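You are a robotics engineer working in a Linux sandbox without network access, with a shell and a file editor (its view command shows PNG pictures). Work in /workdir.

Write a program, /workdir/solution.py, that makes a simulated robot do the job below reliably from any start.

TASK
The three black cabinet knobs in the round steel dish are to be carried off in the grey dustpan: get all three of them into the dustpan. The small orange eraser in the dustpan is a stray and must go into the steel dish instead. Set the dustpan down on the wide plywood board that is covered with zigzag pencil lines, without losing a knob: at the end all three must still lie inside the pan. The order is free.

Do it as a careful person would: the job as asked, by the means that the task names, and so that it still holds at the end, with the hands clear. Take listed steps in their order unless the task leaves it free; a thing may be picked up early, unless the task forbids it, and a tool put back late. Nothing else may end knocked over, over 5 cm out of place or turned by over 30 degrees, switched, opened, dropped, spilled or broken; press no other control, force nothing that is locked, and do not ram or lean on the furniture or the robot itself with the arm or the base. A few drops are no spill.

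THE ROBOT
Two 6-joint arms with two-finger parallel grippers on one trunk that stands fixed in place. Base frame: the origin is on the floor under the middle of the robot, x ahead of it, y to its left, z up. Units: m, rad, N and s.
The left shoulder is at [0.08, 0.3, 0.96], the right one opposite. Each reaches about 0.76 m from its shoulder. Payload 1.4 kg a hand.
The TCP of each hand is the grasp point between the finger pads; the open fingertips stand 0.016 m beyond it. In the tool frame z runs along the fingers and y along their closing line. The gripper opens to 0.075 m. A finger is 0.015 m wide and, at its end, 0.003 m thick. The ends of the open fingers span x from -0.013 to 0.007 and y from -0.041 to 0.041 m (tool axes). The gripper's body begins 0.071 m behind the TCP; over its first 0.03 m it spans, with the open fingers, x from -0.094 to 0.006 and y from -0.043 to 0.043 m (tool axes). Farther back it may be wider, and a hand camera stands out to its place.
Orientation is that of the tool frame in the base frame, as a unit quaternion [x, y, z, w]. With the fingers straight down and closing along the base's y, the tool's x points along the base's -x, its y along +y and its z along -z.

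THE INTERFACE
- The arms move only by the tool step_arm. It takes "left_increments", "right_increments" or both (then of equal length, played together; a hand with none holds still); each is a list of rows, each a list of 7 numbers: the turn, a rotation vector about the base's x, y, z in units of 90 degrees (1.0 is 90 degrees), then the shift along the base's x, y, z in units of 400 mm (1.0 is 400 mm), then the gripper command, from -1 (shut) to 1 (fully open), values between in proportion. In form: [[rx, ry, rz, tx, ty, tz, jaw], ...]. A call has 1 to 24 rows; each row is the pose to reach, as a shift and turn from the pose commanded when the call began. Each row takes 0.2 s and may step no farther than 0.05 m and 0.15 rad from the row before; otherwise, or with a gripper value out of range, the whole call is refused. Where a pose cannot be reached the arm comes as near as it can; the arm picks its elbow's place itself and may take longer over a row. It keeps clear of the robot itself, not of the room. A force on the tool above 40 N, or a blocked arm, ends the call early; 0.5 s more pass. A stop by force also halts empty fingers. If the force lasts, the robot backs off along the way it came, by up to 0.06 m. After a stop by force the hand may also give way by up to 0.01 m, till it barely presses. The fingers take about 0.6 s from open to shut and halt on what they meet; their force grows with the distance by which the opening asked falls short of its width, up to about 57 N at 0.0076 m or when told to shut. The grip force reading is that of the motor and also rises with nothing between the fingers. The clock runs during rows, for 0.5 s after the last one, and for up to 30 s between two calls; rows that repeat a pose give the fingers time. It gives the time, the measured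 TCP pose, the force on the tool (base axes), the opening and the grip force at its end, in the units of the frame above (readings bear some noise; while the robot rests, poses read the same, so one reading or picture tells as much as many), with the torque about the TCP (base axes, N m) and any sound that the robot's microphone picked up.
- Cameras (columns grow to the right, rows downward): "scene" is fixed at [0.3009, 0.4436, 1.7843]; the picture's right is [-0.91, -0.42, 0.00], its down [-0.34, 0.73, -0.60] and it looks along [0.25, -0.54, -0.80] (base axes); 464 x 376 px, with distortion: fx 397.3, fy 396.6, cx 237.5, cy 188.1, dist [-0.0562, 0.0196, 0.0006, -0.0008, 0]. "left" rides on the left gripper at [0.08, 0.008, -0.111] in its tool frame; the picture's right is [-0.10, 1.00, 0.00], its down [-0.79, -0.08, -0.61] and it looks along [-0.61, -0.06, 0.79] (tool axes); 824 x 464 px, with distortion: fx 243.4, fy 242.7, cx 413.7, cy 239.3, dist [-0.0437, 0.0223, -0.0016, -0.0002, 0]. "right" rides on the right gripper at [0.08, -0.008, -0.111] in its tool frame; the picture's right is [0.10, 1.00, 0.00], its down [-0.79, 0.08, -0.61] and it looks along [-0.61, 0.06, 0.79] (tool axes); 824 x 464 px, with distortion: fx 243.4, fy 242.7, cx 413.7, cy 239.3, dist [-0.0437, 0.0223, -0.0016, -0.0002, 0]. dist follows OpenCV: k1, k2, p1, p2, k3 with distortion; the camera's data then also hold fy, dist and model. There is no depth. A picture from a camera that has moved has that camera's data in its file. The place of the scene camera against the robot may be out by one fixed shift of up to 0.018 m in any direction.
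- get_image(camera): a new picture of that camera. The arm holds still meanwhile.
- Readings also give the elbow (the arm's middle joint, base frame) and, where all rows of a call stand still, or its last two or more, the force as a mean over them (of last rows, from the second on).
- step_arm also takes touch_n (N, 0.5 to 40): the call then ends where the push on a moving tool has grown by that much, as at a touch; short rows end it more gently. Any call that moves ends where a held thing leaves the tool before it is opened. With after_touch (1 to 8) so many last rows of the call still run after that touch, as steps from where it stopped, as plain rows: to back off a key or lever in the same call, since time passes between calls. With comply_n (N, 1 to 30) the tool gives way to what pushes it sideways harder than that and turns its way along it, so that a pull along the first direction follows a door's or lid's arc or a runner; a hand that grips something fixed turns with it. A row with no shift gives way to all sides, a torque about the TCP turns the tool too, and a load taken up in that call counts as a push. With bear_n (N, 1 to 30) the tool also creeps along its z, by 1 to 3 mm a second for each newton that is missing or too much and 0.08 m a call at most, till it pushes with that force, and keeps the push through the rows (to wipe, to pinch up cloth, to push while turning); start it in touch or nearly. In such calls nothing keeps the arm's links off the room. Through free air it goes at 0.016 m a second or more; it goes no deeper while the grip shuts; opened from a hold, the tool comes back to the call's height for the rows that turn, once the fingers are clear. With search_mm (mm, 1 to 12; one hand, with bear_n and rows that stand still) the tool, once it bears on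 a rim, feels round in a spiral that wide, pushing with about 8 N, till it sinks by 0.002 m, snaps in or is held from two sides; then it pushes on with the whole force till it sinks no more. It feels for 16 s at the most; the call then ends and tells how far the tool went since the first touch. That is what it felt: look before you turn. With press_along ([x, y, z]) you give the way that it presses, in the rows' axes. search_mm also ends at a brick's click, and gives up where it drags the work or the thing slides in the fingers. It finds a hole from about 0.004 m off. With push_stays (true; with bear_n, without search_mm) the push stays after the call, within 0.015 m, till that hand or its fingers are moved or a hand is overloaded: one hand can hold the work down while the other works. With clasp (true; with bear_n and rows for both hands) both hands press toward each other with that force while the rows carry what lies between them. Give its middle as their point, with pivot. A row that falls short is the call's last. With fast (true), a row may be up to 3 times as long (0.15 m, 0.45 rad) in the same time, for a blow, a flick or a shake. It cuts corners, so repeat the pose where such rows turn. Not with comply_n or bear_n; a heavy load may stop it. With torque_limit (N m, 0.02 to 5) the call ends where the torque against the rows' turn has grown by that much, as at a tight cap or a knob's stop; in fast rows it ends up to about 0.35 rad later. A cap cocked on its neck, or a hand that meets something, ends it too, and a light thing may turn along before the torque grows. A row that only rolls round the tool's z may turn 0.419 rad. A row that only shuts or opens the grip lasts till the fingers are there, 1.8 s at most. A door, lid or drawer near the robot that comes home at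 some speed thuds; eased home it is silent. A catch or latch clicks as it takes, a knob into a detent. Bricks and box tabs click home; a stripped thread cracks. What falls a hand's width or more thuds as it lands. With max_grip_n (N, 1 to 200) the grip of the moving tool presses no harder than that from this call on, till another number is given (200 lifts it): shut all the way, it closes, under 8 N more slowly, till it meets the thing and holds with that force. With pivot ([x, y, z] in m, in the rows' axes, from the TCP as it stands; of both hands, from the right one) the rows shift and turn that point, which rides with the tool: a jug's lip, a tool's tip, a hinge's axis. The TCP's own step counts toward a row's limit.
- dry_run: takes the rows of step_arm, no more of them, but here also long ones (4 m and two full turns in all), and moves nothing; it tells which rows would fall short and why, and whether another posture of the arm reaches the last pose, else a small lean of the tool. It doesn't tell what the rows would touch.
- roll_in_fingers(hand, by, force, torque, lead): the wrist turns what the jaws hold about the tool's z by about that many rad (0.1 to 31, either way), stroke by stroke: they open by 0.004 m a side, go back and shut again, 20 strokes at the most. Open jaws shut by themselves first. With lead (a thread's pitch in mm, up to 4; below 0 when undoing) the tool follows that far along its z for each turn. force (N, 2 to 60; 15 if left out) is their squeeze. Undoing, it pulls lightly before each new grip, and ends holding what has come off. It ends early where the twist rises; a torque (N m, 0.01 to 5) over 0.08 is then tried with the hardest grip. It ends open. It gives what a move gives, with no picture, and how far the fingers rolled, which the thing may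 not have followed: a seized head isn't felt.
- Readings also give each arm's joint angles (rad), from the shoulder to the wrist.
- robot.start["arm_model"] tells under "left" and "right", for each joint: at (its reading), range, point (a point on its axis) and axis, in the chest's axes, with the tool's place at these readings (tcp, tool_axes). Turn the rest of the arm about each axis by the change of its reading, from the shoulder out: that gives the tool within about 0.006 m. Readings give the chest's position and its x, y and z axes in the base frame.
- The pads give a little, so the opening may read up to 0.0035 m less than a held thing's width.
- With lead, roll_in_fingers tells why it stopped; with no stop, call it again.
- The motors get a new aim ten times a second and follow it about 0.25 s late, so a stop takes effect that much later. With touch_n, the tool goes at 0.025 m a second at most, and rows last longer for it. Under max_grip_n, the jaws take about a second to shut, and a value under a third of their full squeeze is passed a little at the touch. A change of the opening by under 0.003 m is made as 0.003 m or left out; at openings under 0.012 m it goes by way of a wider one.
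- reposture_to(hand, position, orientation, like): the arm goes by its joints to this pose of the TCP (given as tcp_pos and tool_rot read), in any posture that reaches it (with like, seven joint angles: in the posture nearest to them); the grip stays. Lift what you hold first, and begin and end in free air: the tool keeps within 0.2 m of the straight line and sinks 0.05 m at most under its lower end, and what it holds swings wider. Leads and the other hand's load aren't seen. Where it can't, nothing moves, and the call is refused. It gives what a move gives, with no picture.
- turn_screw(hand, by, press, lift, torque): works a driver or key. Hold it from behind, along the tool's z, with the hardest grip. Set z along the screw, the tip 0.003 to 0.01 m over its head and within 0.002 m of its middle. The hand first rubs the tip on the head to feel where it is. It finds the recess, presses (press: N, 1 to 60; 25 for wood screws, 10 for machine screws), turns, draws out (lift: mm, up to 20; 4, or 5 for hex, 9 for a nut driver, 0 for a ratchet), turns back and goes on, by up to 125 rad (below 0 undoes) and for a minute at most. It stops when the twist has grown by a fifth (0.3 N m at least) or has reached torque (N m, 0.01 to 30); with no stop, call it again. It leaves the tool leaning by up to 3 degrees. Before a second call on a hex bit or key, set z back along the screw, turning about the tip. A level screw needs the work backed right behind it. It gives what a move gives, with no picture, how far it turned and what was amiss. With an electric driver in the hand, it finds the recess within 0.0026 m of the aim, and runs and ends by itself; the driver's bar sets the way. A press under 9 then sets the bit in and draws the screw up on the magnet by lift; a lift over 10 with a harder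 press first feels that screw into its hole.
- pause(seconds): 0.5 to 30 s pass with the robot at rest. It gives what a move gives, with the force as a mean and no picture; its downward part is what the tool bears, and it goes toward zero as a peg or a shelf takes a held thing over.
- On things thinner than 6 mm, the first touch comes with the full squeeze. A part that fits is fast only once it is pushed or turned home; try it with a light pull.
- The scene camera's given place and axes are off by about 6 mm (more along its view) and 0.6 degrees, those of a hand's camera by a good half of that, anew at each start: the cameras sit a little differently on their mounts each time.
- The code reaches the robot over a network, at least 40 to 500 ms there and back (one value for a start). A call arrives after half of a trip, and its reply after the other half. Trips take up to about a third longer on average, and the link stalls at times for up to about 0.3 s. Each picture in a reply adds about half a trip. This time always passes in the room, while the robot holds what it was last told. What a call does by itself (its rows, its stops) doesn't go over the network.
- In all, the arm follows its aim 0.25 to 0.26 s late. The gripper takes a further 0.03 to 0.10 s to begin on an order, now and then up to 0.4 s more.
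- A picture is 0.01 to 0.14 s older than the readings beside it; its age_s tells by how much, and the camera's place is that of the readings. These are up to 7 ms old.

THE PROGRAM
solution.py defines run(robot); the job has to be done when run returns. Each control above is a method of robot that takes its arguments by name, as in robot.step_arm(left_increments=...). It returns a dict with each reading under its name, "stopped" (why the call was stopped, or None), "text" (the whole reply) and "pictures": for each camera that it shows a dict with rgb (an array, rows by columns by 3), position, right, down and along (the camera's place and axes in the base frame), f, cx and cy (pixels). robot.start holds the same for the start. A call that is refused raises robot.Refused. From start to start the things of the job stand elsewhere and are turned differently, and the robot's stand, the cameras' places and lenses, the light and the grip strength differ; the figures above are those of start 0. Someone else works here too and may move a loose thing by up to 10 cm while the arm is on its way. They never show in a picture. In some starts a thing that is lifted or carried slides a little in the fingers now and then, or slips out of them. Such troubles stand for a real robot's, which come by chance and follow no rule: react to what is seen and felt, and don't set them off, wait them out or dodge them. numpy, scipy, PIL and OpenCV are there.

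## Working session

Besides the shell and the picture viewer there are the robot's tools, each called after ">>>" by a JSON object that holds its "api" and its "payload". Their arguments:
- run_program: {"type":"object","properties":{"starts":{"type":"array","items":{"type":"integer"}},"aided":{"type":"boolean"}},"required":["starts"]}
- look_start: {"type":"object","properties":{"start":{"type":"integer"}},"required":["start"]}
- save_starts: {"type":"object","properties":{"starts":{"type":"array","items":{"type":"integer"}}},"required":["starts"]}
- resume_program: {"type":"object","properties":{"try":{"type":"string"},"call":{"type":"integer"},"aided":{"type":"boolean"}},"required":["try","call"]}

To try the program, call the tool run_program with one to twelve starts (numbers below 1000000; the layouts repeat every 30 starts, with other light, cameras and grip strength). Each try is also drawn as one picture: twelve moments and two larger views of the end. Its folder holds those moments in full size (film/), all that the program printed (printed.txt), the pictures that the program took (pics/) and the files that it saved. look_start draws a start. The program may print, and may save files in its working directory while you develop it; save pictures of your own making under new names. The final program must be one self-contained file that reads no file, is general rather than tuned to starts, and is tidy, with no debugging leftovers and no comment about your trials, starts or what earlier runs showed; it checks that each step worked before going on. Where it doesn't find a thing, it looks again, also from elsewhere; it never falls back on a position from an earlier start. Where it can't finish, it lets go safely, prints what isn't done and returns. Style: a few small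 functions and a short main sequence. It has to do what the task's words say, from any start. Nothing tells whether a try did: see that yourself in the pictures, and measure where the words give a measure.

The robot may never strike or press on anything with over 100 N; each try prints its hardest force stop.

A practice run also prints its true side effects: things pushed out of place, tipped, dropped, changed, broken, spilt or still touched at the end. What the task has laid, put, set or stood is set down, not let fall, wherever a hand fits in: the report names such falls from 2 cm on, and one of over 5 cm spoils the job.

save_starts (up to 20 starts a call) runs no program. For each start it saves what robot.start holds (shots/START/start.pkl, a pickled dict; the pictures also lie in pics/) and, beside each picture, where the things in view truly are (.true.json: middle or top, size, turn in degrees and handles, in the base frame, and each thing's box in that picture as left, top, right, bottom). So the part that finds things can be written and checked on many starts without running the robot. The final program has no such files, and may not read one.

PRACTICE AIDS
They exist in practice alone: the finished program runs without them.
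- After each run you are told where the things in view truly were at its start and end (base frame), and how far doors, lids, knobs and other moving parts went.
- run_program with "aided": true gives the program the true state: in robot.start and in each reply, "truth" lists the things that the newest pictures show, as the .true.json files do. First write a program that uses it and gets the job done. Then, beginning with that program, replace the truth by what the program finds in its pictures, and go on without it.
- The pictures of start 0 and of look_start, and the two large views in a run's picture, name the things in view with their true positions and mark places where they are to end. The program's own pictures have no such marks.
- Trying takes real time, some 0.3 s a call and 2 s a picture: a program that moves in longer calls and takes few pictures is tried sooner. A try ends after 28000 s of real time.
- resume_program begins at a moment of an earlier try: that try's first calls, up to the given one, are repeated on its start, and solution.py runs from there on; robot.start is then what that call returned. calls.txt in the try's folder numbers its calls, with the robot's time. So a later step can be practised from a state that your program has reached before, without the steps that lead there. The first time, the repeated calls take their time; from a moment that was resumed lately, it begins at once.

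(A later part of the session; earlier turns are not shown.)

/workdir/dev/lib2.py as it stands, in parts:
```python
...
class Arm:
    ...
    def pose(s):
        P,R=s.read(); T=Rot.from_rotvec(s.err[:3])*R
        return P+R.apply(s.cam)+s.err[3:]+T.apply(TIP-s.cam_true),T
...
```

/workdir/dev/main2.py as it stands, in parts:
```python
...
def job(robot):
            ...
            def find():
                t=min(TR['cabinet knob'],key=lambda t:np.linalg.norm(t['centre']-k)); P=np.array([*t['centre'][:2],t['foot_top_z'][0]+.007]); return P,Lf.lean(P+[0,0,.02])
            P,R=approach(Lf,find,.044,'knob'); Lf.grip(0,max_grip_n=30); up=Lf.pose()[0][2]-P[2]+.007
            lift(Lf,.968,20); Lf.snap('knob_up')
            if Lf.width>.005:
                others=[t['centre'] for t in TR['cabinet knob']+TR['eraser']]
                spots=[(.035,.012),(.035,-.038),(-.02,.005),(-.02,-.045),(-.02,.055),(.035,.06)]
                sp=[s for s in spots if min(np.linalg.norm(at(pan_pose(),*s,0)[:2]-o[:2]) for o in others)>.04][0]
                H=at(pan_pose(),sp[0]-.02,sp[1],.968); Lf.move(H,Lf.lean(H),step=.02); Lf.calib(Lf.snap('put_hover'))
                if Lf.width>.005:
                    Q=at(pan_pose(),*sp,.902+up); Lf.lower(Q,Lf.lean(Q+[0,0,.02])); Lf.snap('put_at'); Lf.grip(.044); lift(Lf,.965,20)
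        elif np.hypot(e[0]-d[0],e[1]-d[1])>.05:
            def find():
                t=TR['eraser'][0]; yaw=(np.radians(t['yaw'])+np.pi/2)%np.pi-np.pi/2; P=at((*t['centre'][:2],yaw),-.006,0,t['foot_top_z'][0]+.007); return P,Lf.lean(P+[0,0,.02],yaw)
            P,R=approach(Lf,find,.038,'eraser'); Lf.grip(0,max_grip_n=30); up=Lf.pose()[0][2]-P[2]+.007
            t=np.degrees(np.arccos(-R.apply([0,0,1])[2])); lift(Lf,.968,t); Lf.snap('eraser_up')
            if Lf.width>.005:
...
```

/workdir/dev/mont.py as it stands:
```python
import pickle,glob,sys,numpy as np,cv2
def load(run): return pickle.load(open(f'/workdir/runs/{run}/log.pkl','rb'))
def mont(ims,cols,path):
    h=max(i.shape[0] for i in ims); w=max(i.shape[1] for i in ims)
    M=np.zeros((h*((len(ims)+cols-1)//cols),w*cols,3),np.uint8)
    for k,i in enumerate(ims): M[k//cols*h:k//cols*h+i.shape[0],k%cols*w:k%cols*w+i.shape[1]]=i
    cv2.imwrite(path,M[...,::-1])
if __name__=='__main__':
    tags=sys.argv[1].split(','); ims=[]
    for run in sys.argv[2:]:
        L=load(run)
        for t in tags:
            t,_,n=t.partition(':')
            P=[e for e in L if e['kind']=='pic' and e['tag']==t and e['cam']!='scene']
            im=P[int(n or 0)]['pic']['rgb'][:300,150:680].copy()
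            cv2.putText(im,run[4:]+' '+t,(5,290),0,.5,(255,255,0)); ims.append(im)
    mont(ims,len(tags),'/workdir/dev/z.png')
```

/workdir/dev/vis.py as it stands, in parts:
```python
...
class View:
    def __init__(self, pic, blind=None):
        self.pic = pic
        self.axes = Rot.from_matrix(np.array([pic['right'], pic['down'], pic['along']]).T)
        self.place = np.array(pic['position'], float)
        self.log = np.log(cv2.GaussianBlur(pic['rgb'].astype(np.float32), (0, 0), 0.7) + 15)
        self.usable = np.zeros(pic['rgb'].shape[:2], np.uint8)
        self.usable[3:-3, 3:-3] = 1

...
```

View /workdir/dev/z.png

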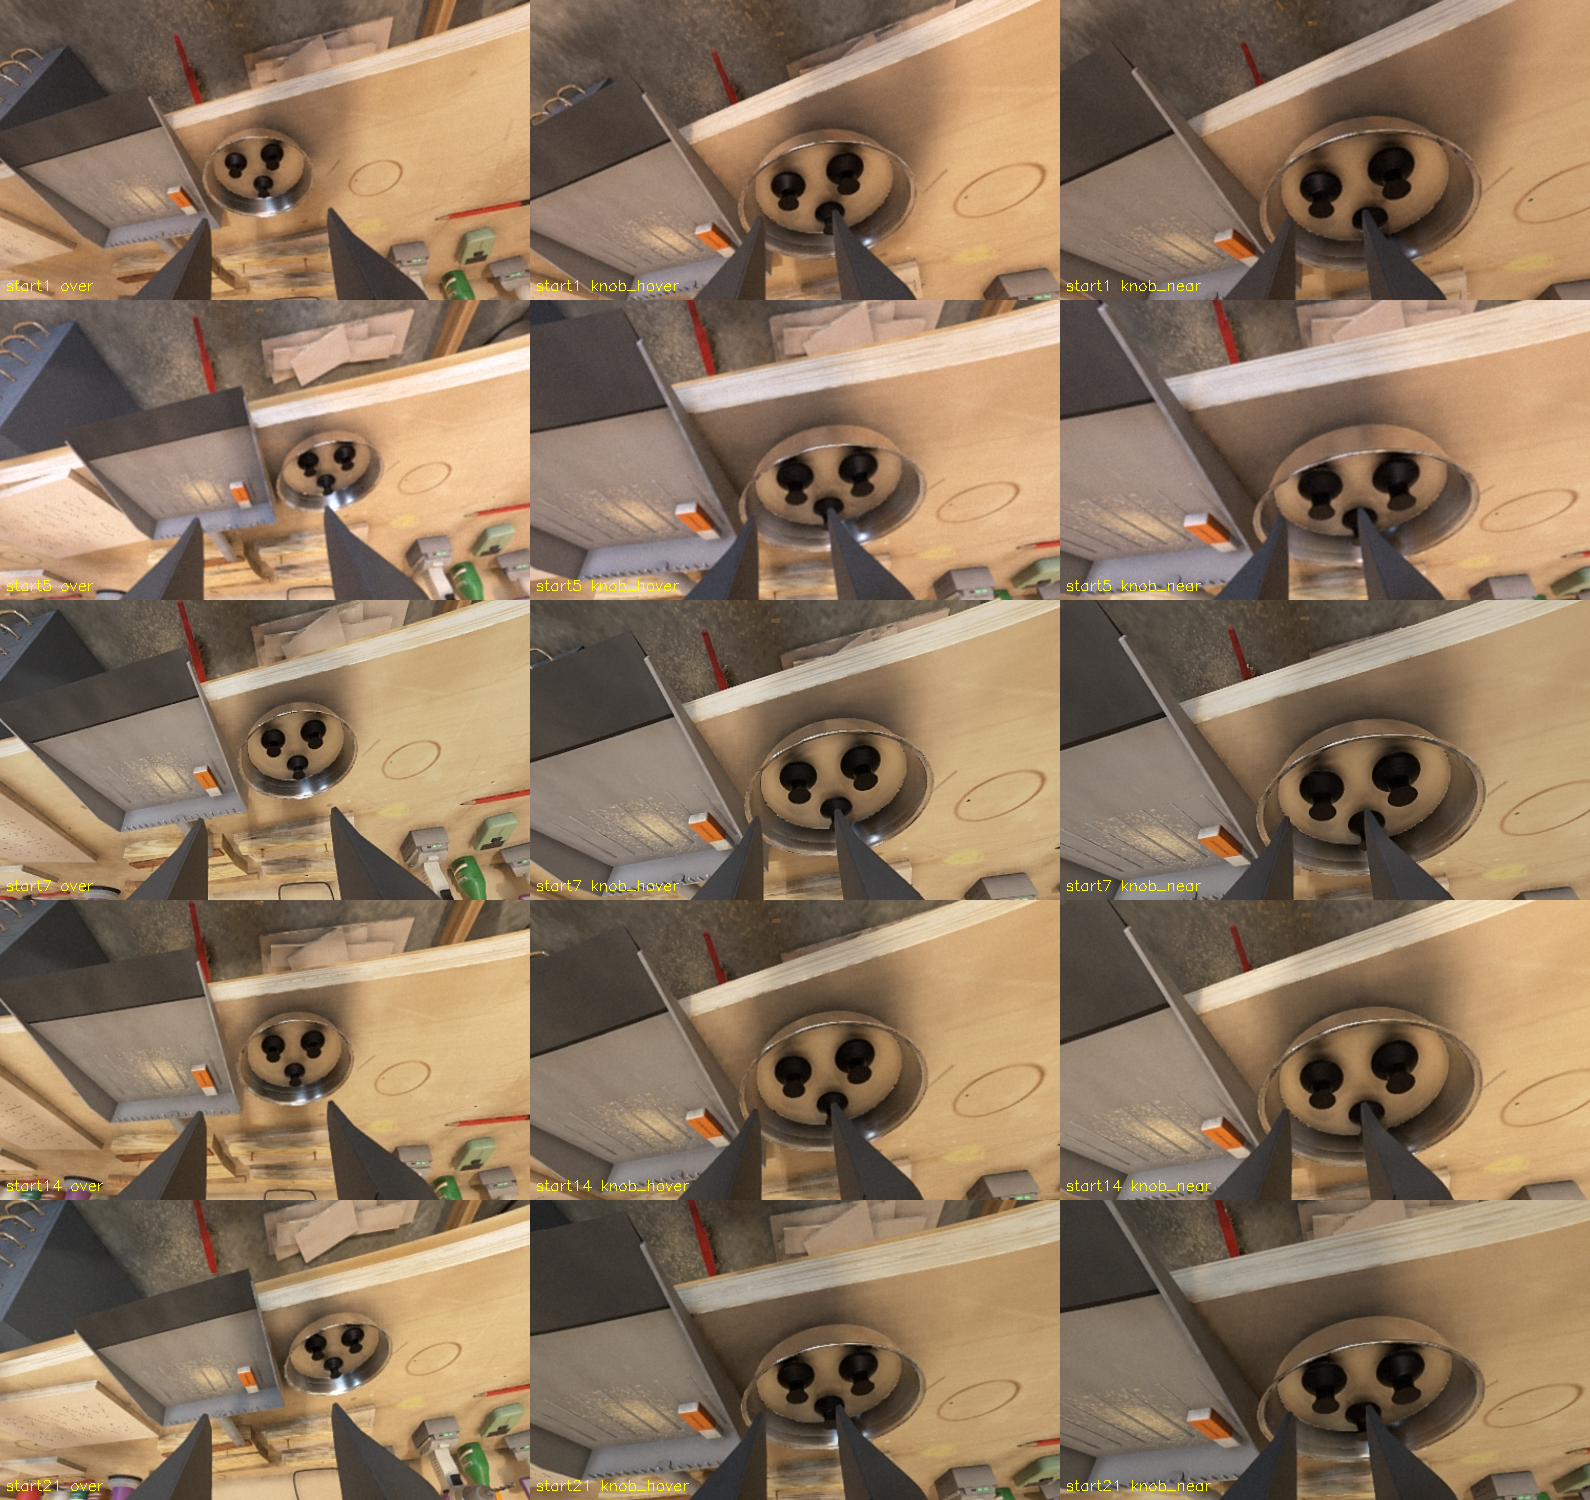

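```bash
cd /workdir && python3 - <<'E'
import sys; sys.path.insert(0,'dev')
from mont import *
ims=[]
for run in ['006_start5','006_start7']:
    L=load(run); P=[e for e in L if e['kind']=='pic' and e['cam']!='scene']
    def g(t,n=0,cam=None): return [e for e in P if e['tag']==t and (cam is None or e['cam']==cam)][n]
    for e in [g('knob_at'),g('put_hover',2),g('eraser_near'),g('over',-1,'left'),g('over',-2,'right'),g('wall_near'),g('wall_up'),g('end')]:
        im=e['pic']['rgb'][:330].copy(); cv2.putText(im,run[4:]+' '+e['tag'],(5,320),0,.5,(255,255,0)); ims.append(im)
mont(ims[:8],2,'dev/z.png'); mont(ims[8:],2,'dev/z2.png')
E
```

```text
(no output)
```

View /workdir/dev/z.png

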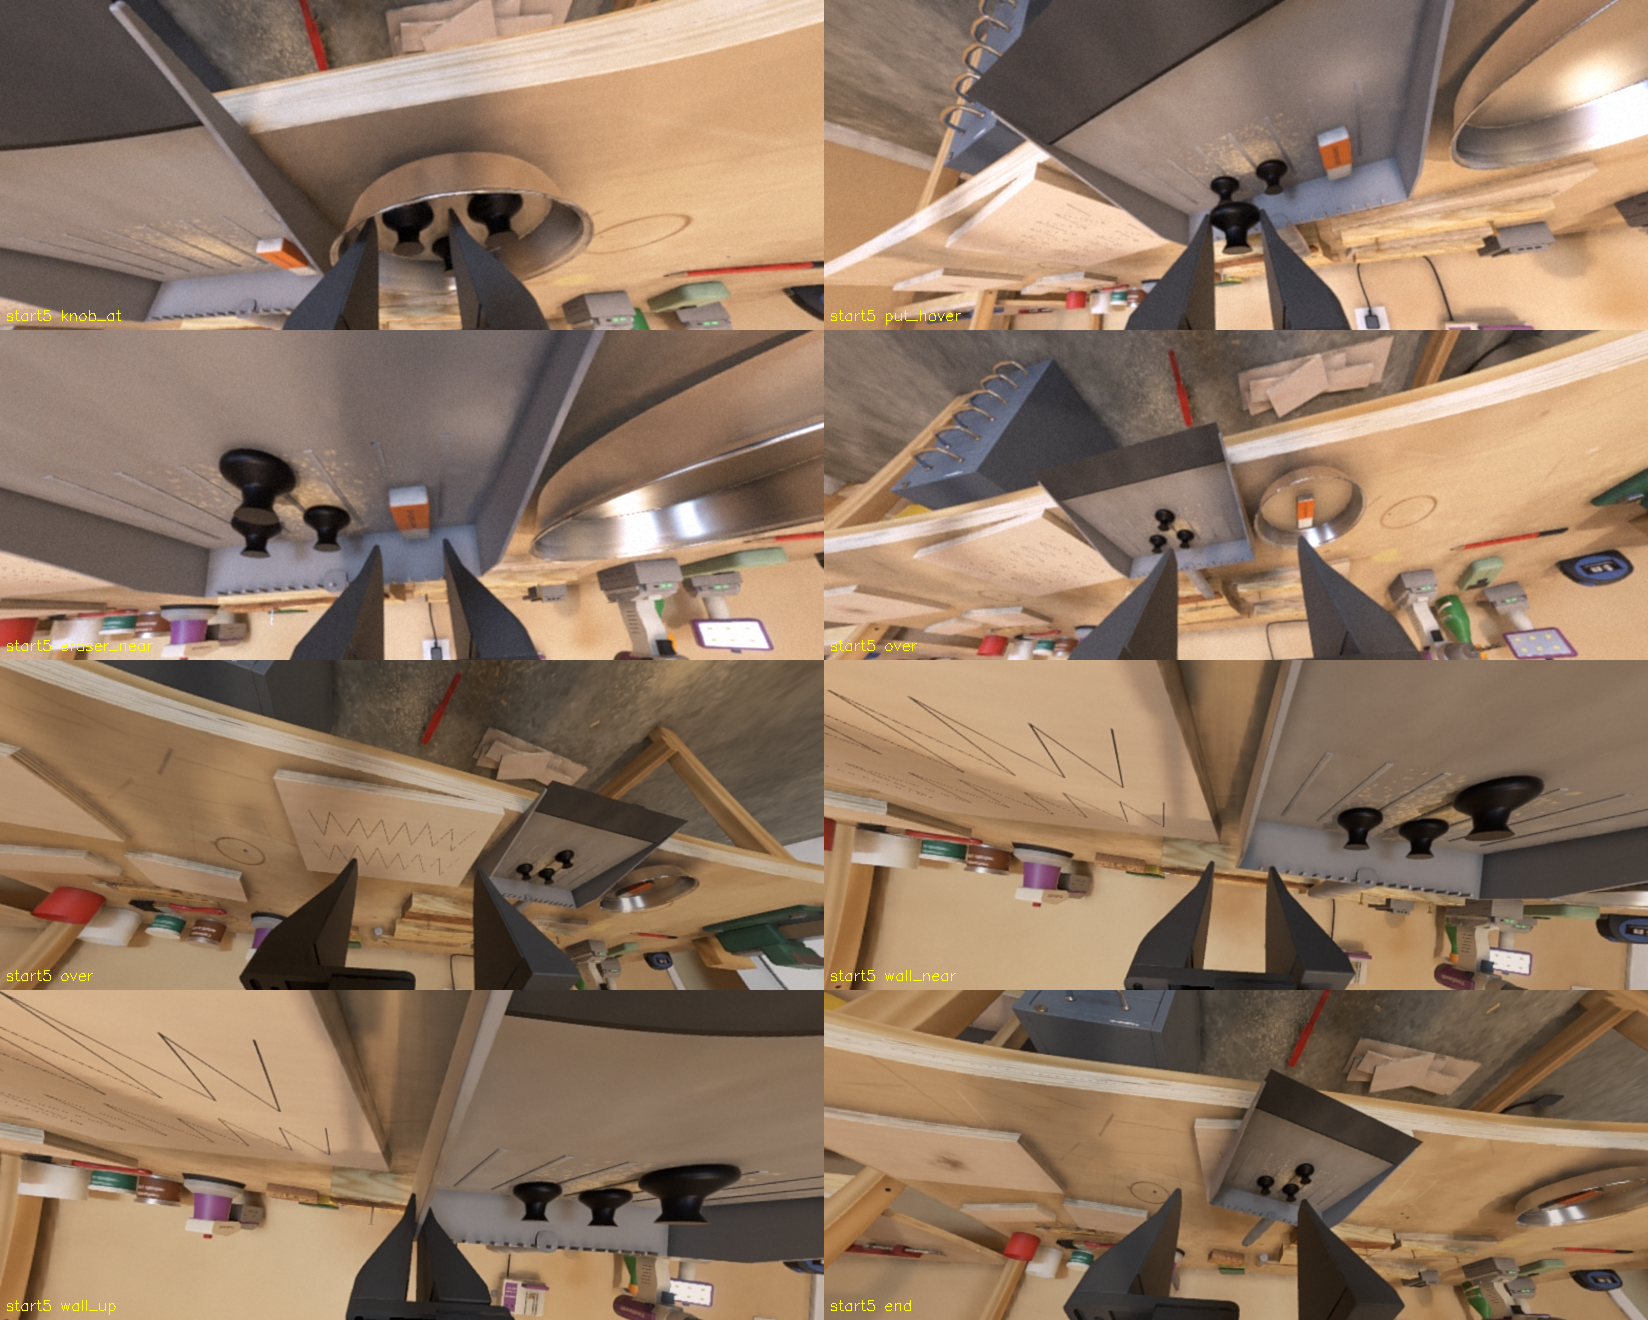

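View /workdir/dev/z2.png

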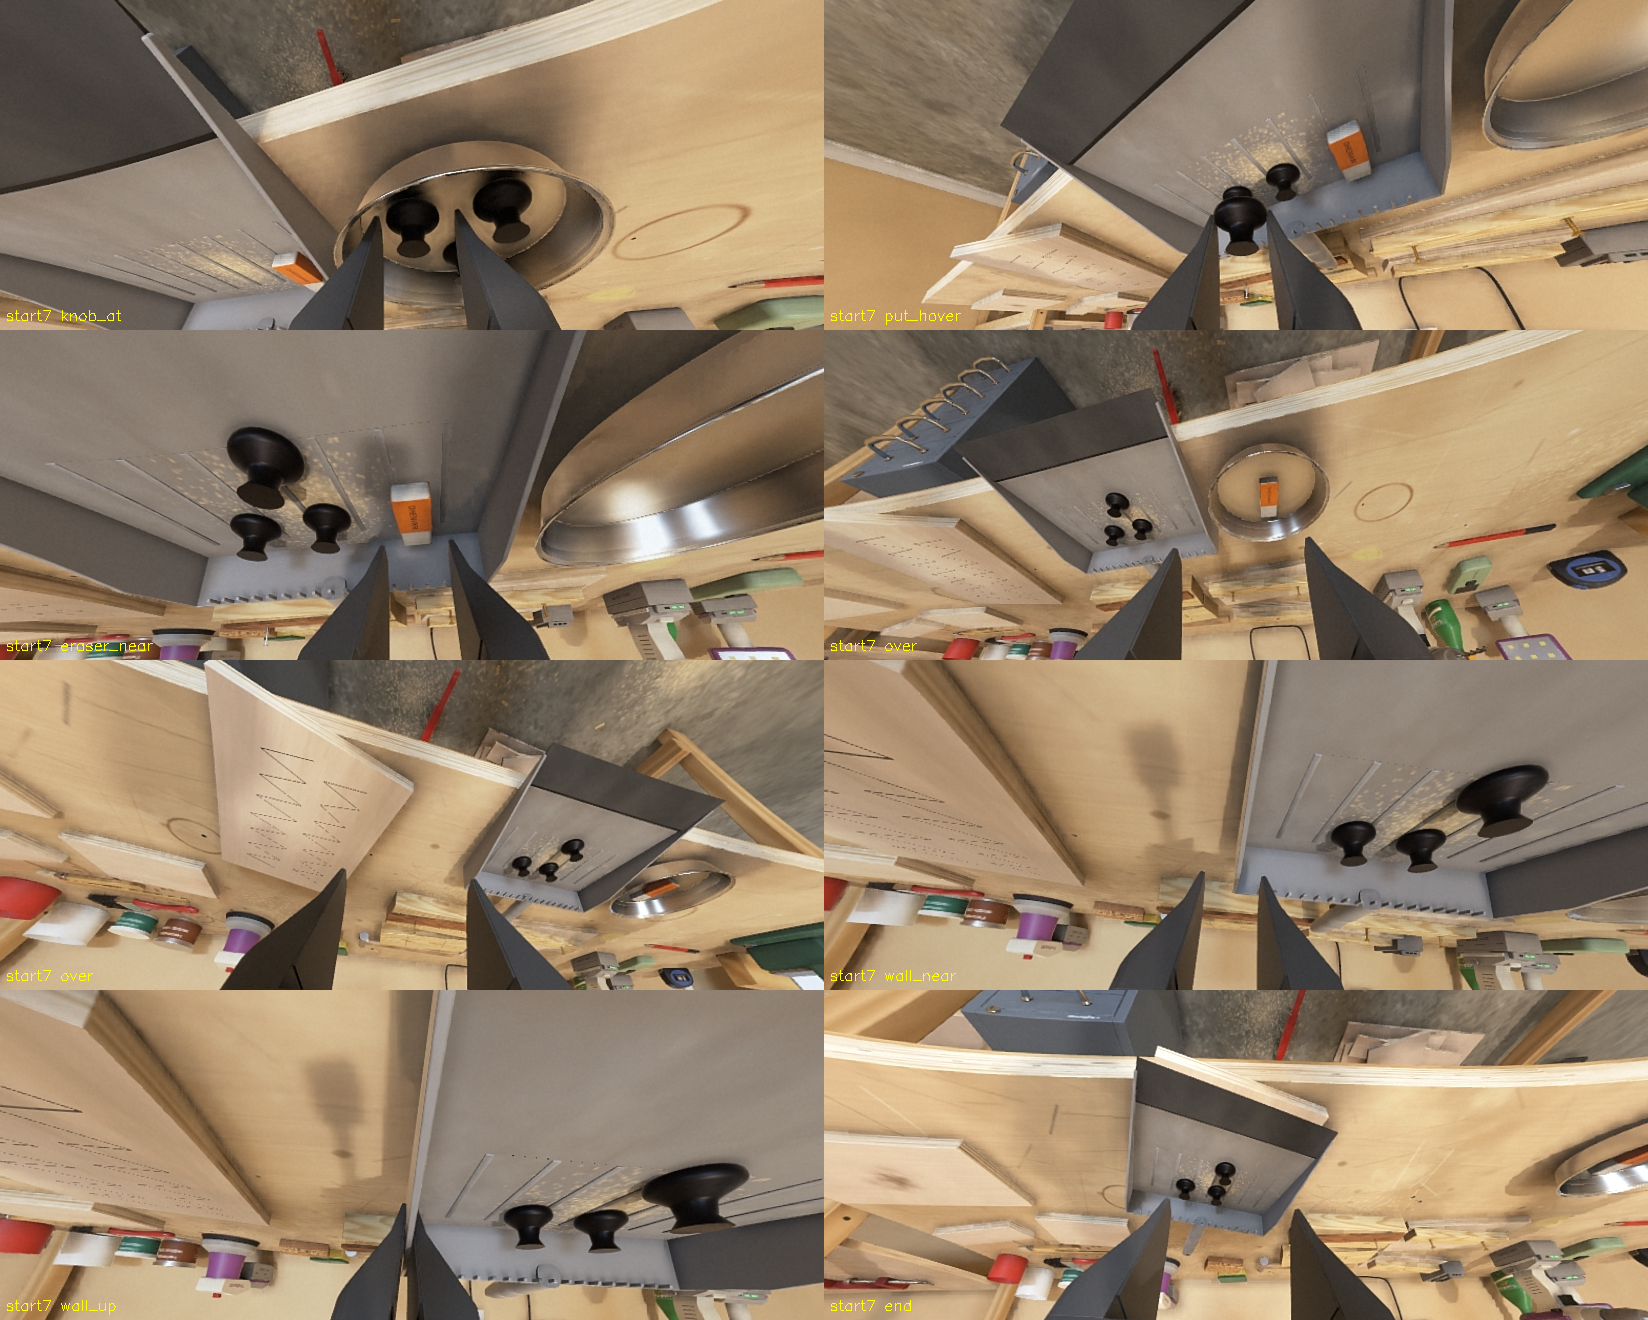

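```bash
cd /workdir && cat > dev/p1.py <<'E'
import cv2
import numpy as np
from scipy.spatial.transform import Rotation as Rot

BENCH = 0.9
ANY = (0, 0, 0)


def wire(segments, gap=0.008):
    """Rows of (point, direction, the side from which it shows) along the segments."""
    rows = []
    for a, b, side in segments:
        a, run = np.array(a, float), np.subtract(b, a)
        length = np.linalg.norm(run)
        n = max(1, round(length / gap))
        rows += [[a + run * (k + 0.5) / n, run / length, side] for k in range(n)]
    return np.array(rows, float)


def mirrored(segments):
    return segments + [np.multiply(s, [1, -1, 1]) for s in segments]


def circle(radius, z, n):
    a = np.arange(n) * 2 * np.pi / n
    return np.c_[radius * np.cos(a), radius * np.sin(a), np.full(n, z)]


def loop(points, facing=0):
    return [(a, b, facing * np.cross(np.subtract(b, a), [0, 0, 1])) for a, b in zip(points, np.roll(points, -1, 0))]


def box(x, y, z):
    return [(x, y, z), (-x, y, z), (-x, -y, z), (x, -y, z)]


OUTLINES = {
    'pan': wire(mirrored([
        ((-.1335, 0, .001), (-.1335, .121, .001), ANY), ((-.094, 0, .0158), (-.094, .119, .0158), ANY),
        ((.083, 0, .0473), (.083, .121, .0473), ANY), ((.08, 0, .003), (.08, .119, .003), (-1, 0, 0)),
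        ((-.0843, .121, .0119), (.03, .121, .0473), ANY), ((.03, .121, .0473), (.083, .121, .0473), ANY),
        ((0, .119, .003), (.08, .119, .003), (0, -1, -.15)), ((.08, .119, .003), (.08, .119, .047), (-.05, -1, 0))])),
    'dish': wire(loop(circle(.0735, .041, 48))),
    'board': wire(loop(box(.15, .1, .018)) + loop(box(.15, .1, 0), 1), 0.012),
}


def finger(half, side):
    """Outline of one finger in the tool frame."""
    outer = [(.005, half + .003, .011), (.005, half + .006, -.006), (.005, half + .0205, -.043)]
    inner = [(.003, half, .0163), (-.006, half, .0168), (-.028, half, -.013)]
    return wire([(*np.multiply(line[k:k + 2], [1, side, 1]), ANY) for line in (outer, inner) for k in (0, 1)], 0.003)


def rotation(pose):
    return Rot.from_rotvec([pose[3], pose[4], 0]) * Rot.from_rotvec([0, 0, pose[5]])


def placed(outline, pose):
    world = outline @ rotation(pose).as_matrix().T
    world[:, 0] += pose[:3]
    return world


def sample(image, uv):
    flat = uv.reshape(-1, uv.shape[-2], 2).astype(np.float32)
    parts = [cv2.remap(image, flat[k:k + 30000], None, cv2.INTER_LINEAR) for k in range(0, len(flat), 30000)]
    return np.concatenate(parts).reshape(uv.shape[:-1] + image.shape[2:])


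class View:
    def __init__(self, picture):
        self.picture = picture
        self.log = np.log(cv2.GaussianBlur(picture['rgb'].astype(np.float32), (0, 0), 0.7) + 15)
        self.clear = np.zeros(self.log.shape[:2], np.float32)
        self.clear[3:290, 3:-3] = 1
        self.aim(np.zeros(6))

    def aim(self, error):
        p = self.picture
        self.place = p['position'] + error[:3]
        self.axes = rotation(error).as_matrix() @ np.array([p['right'], p['down'], p['along']]).T

    def project(self, points):
        p = self.picture
        c = (points - self.place) @ self.axes
        depth = np.maximum(c[..., 2], 1e-4)
        x, y = c[..., 0] / depth, c[..., 1] / depth
        k1, k2, p1, p2, k3 = p['dist']
        r = np.minimum(x * x + y * y, 5)
        gain = 1 + r * (k1 + r * (k2 + r * k3))
        return np.stack([p['f'] * (x * gain + 2 * p1 * x * y + p2 * (r + 2 * x * x)) + p['cx'],
                         p['fy'] * (y * gain + 2 * p2 * x * y + p1 * (r + 2 * y * y)) + p['cy']], -1)

    def hide(self, points):
        hull = cv2.convexHull(np.clip(self.project(points), -2000, 2000).astype(np.int32))
        cv2.fillConvexPoly(self.clear, hull, 0)
        cv2.polylines(self.clear, [hull], True, 0, 6)

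    def trace(self, world):
        """Pixels of an outline, its normals there, and which of its points can be seen."""
        points = world[..., 0, :]
        uv = self.project(points)
        run = self.project(points + 1e-3 * world[..., 1, :]) - uv
        normal = run[..., ::-1] * [1, -1] / (np.linalg.norm(run, axis=-1, keepdims=True) + 1e-9)
        facing = ((self.place - points) * world[..., 2, :]).sum(-1) >= 0
        return uv, normal, facing & (sample(self.clear, uv) > 0.9)

    def edges(self, world, reach):
        """For each point of an outline the best edge within reach: its pixel, normal and weight."""
        uv, normal, seen = self.trace(world)
        span = np.maximum(2, reach * self.picture['f'] / np.linalg.norm(world[:, 0] - self.place, axis=1))
        steps = np.linspace(-1, 1, 2 * int(np.median(span) * 2) + 1)
        spots = uv[:, None] + (span[:, None] * steps)[..., None] * normal[:, None]
        across, along = normal[:, None], normal[:, None, ::-1] * [1, -1]
        jump = sum(sample(self.log, spots + across + k * along) - sample(self.log, spots - across + k * along)
                   for k in (-1.5, 0, 1.5)) / 3
        strength = np.hypot(jump.mean(2), 2.5 * (jump[..., 0] - jump[..., 2])) * (sample(self.clear, spots) > 0.9)
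        best = np.arange(len(uv)), (np.sqrt(strength) * (1 - 0.4 * steps ** 2)).argmax(1)
        return spots[best], normal, seen * strength[best] / (strength[best] + 0.08), seen, span


def fit(view, outlines, start, cov, reaches):
    """Adjusts the camera's error (row 0) and the poses (further rows) until the outlines lie on edges."""
    state, prior = start.copy(), np.linalg.inv(cov)
    for reach in reaches:
        view.aim(state[0])
        found = {k: view.edges(placed(o, state[k]), reach) for k, o in outlines.items()}
        for _ in range(3):
            view.aim(state[0])
            info, pull, quality = prior.copy(), prior @ (start - state).ravel(), {}
            for k, (spots, normal, weight, seen, span) in found.items():
                points = placed(outlines[k], state[k])[:, 0]
                uv = view.project(points)
                miss = ((spots - uv) * normal).sum(1)
                slope = ((view.project(points + 1e-4 * np.eye(3)[:, None]) - uv) * normal).sum(2).T / 1e-4
                rows = np.zeros((len(uv), *state.shape))
                rows[:, 0] = -np.c_[slope, np.cross(points - view.place, slope)]
                rows[:, k] = np.c_[slope, np.cross(points - state[k, :3], slope)]
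                rows = rows.reshape(len(uv), -1)
                scale = span / 2.5
                trust = weight / (1 + (miss / scale) ** 2) ** 2 / (SIG ** 2)
                info += rows.T @ (rows * trust[:, None])
                pull += rows.T @ (trust * miss)
                quality[k] = (weight * (abs(miss) < 1.5)).sum() / max(1, seen.sum()), seen.mean()
            state += np.linalg.solve(info, pull).reshape(state.shape)
    view.aim(state[0])
    return state, np.linalg.inv(info), quality
SIG=2.0
E
cat > dev/ev.py <<'E'
import pickle,glob,sys,numpy as np,cv2
sys.path.insert(0,'/workdir/dev')
from mont import load,mont
from scipy.spatial.transform import Rotation as Rot
RUNS=sorted(r.split('/')[-1] for r in glob.glob('/workdir/runs/00[56]_start*'))
NAMES={'dustpan':'pan','steel parts dish':'dish','penciled shelf panel':'board','cabinet knob':'knob','eraser':'eraser'}
def pics(run):
    T={}
    for e in load(run):
        if e['kind']!='pic': continue
        cur={}
        for t in e['truth']:
            if t['name'] in NAMES and 'centre' in t: cur.setdefault(NAMES[t['name']],[]).append(t)
        T.update(cur); e['T']=dict(T); e['cur']=cur
        if e['cam']!='scene': yield e
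def tpose(T,n):
    t=T[n][0]; c=t['centre']; a=np.radians(t['yaw'])
    if n=='pan':
        a=(a+2*np.pi)%(2*np.pi)-np.pi; return np.array([c[0]-.038*np.cos(a),c[1]-.038*np.sin(a),c[2]-.032,0,0,a])
    return np.array([c[0],c[1],.9,0,0,a])
def olderr(e):
    x=e['fit'][0] if 'fit' in e else e['err']; return np.r_[x[3:],x[:3]]
def mkview(M,e):
    v=M.View(e['pic']); h=e['cam']; r=e['reply']; P=np.array(r[h+'_tcp_pos']); R=Rot.from_quat(r[h+'_tool_rot'])
    cam=R.inv().apply(v.place-P)
    for s in (1,-1): v.hide(P+R.apply(M.finger(r[h+'_grip_width']/2,s)[:,0]+cam-e['cam_true']))
    return v
def draw(M,v,worlds,Z=2,crop=(0,300,0,824)):
    im=cv2.resize(v.picture['rgb'],None,fx=Z,fy=Z,interpolation=cv2.INTER_CUBIC)
    for w in worlds:
        if w.ndim==3: uv,n,seen=v.trace(w)
        else: uv=v.project(w); seen=np.ones(len(uv),bool)
        for p,s in zip(uv,seen):
            if s and abs(p).max()<3000: cv2.circle(im,tuple(((p+.5)*Z-.5).round().astype(int).tolist()),1,(0,255,0),-1)
    return im[crop[0]*Z:crop[1]*Z,crop[2]*Z:crop[3]*Z]
E
cat > dev/t6.py <<'E'
from ev import *
import p1 as M
ims=[]
for run,tag,n in [('006_start7','over',0),('006_start7','knob_near',0),('006_start7','wall_hover',0),('006_start7','wall_near',0),('006_start7','over',-2)]:
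    e=[e for e in pics(run) if e['tag']==tag][n]; v=mkview(M,e)
    st=np.array([olderr(e)]+[tpose(e['T'],n) for n in M.OUTLINES])
    cov=np.diag(np.r_[[.004]*3,[.02]*3,[1e-4]*18]**2)
    O={k+1:o for k,o in enumerate(M.OUTLINES.values())}
    s,c,q=M.fit(v,O,st,cov,[.01,.006,.004,.002,.001,.001]); print(tag,(s[0]-st[0]).round(4),q)
    ims.append(draw(M,v,[M.placed(o,s[k]) for k,o in O.items()],2,(0,260,0,824)))
mont(ims[:3],1,'/workdir/dev/z.png'); mont(ims[3:],1,'/workdir/dev/z2.png')
E
cd dev && python3 t6.py
```

```text
over [ 0.0003  0.0007  0.0004 -0.0012  0.0018 -0.0007] {1: (np.float64(0.7993857643821023), np.float64(0.8979591836734694)), 2: (np.float64(0.7757676442464193), np.float64(1.0)), 3: (np.float64(0.7527861101873989), np.float64(0.6904761904761905))}
knob_near [ 0.0004  0.0004  0.0006  0.0003  0.0014 -0.0015] {1: (np.float64(0.7949810242385007), np.float64(0.45408163265306123)), 2: (np.float64(0.7383785247802734), np.float64(0.7708333333333334)), 3: (np.float64(0.7975291675991483), np.float64(0.05357142857142857))}
wall_hover [-0.0013 -0.0034  0.002  -0.0001  0.0064  0.0043] {1: (np.float64(0.4824788185857957), np.float64(0.6326530612244898)), 2: (np.float64(0.37149375915527344), np.float64(0.5208333333333334)), 3: (np.float64(0.3129214017819136), np.float64(0.4642857142857143))}
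wall_near [ 0.0014 -0.0006 -0.0003  0.0004  0.0013  0.0014] {1: (np.float64(0.5254236289433071), np.float64(0.5714285714285714)), 2: (np.float64(0.3003584209241365), np.float64(0.3958333333333333)), 3: (np.float64(0.3477496246793377), np.float64(0.39880952380952384))}
over [ 0.0019 -0.0016  0.0011  0.0017  0.0072  0.0014] {1: (np.float64(0.8214775534237132), np.float64(0.8673469387755102)), 2: (np.float64(0.8247876962025961), np.float64(1.0)), 3: (np.float64(0.7729233828457919), np.float64(0.5238095238095238))}
```

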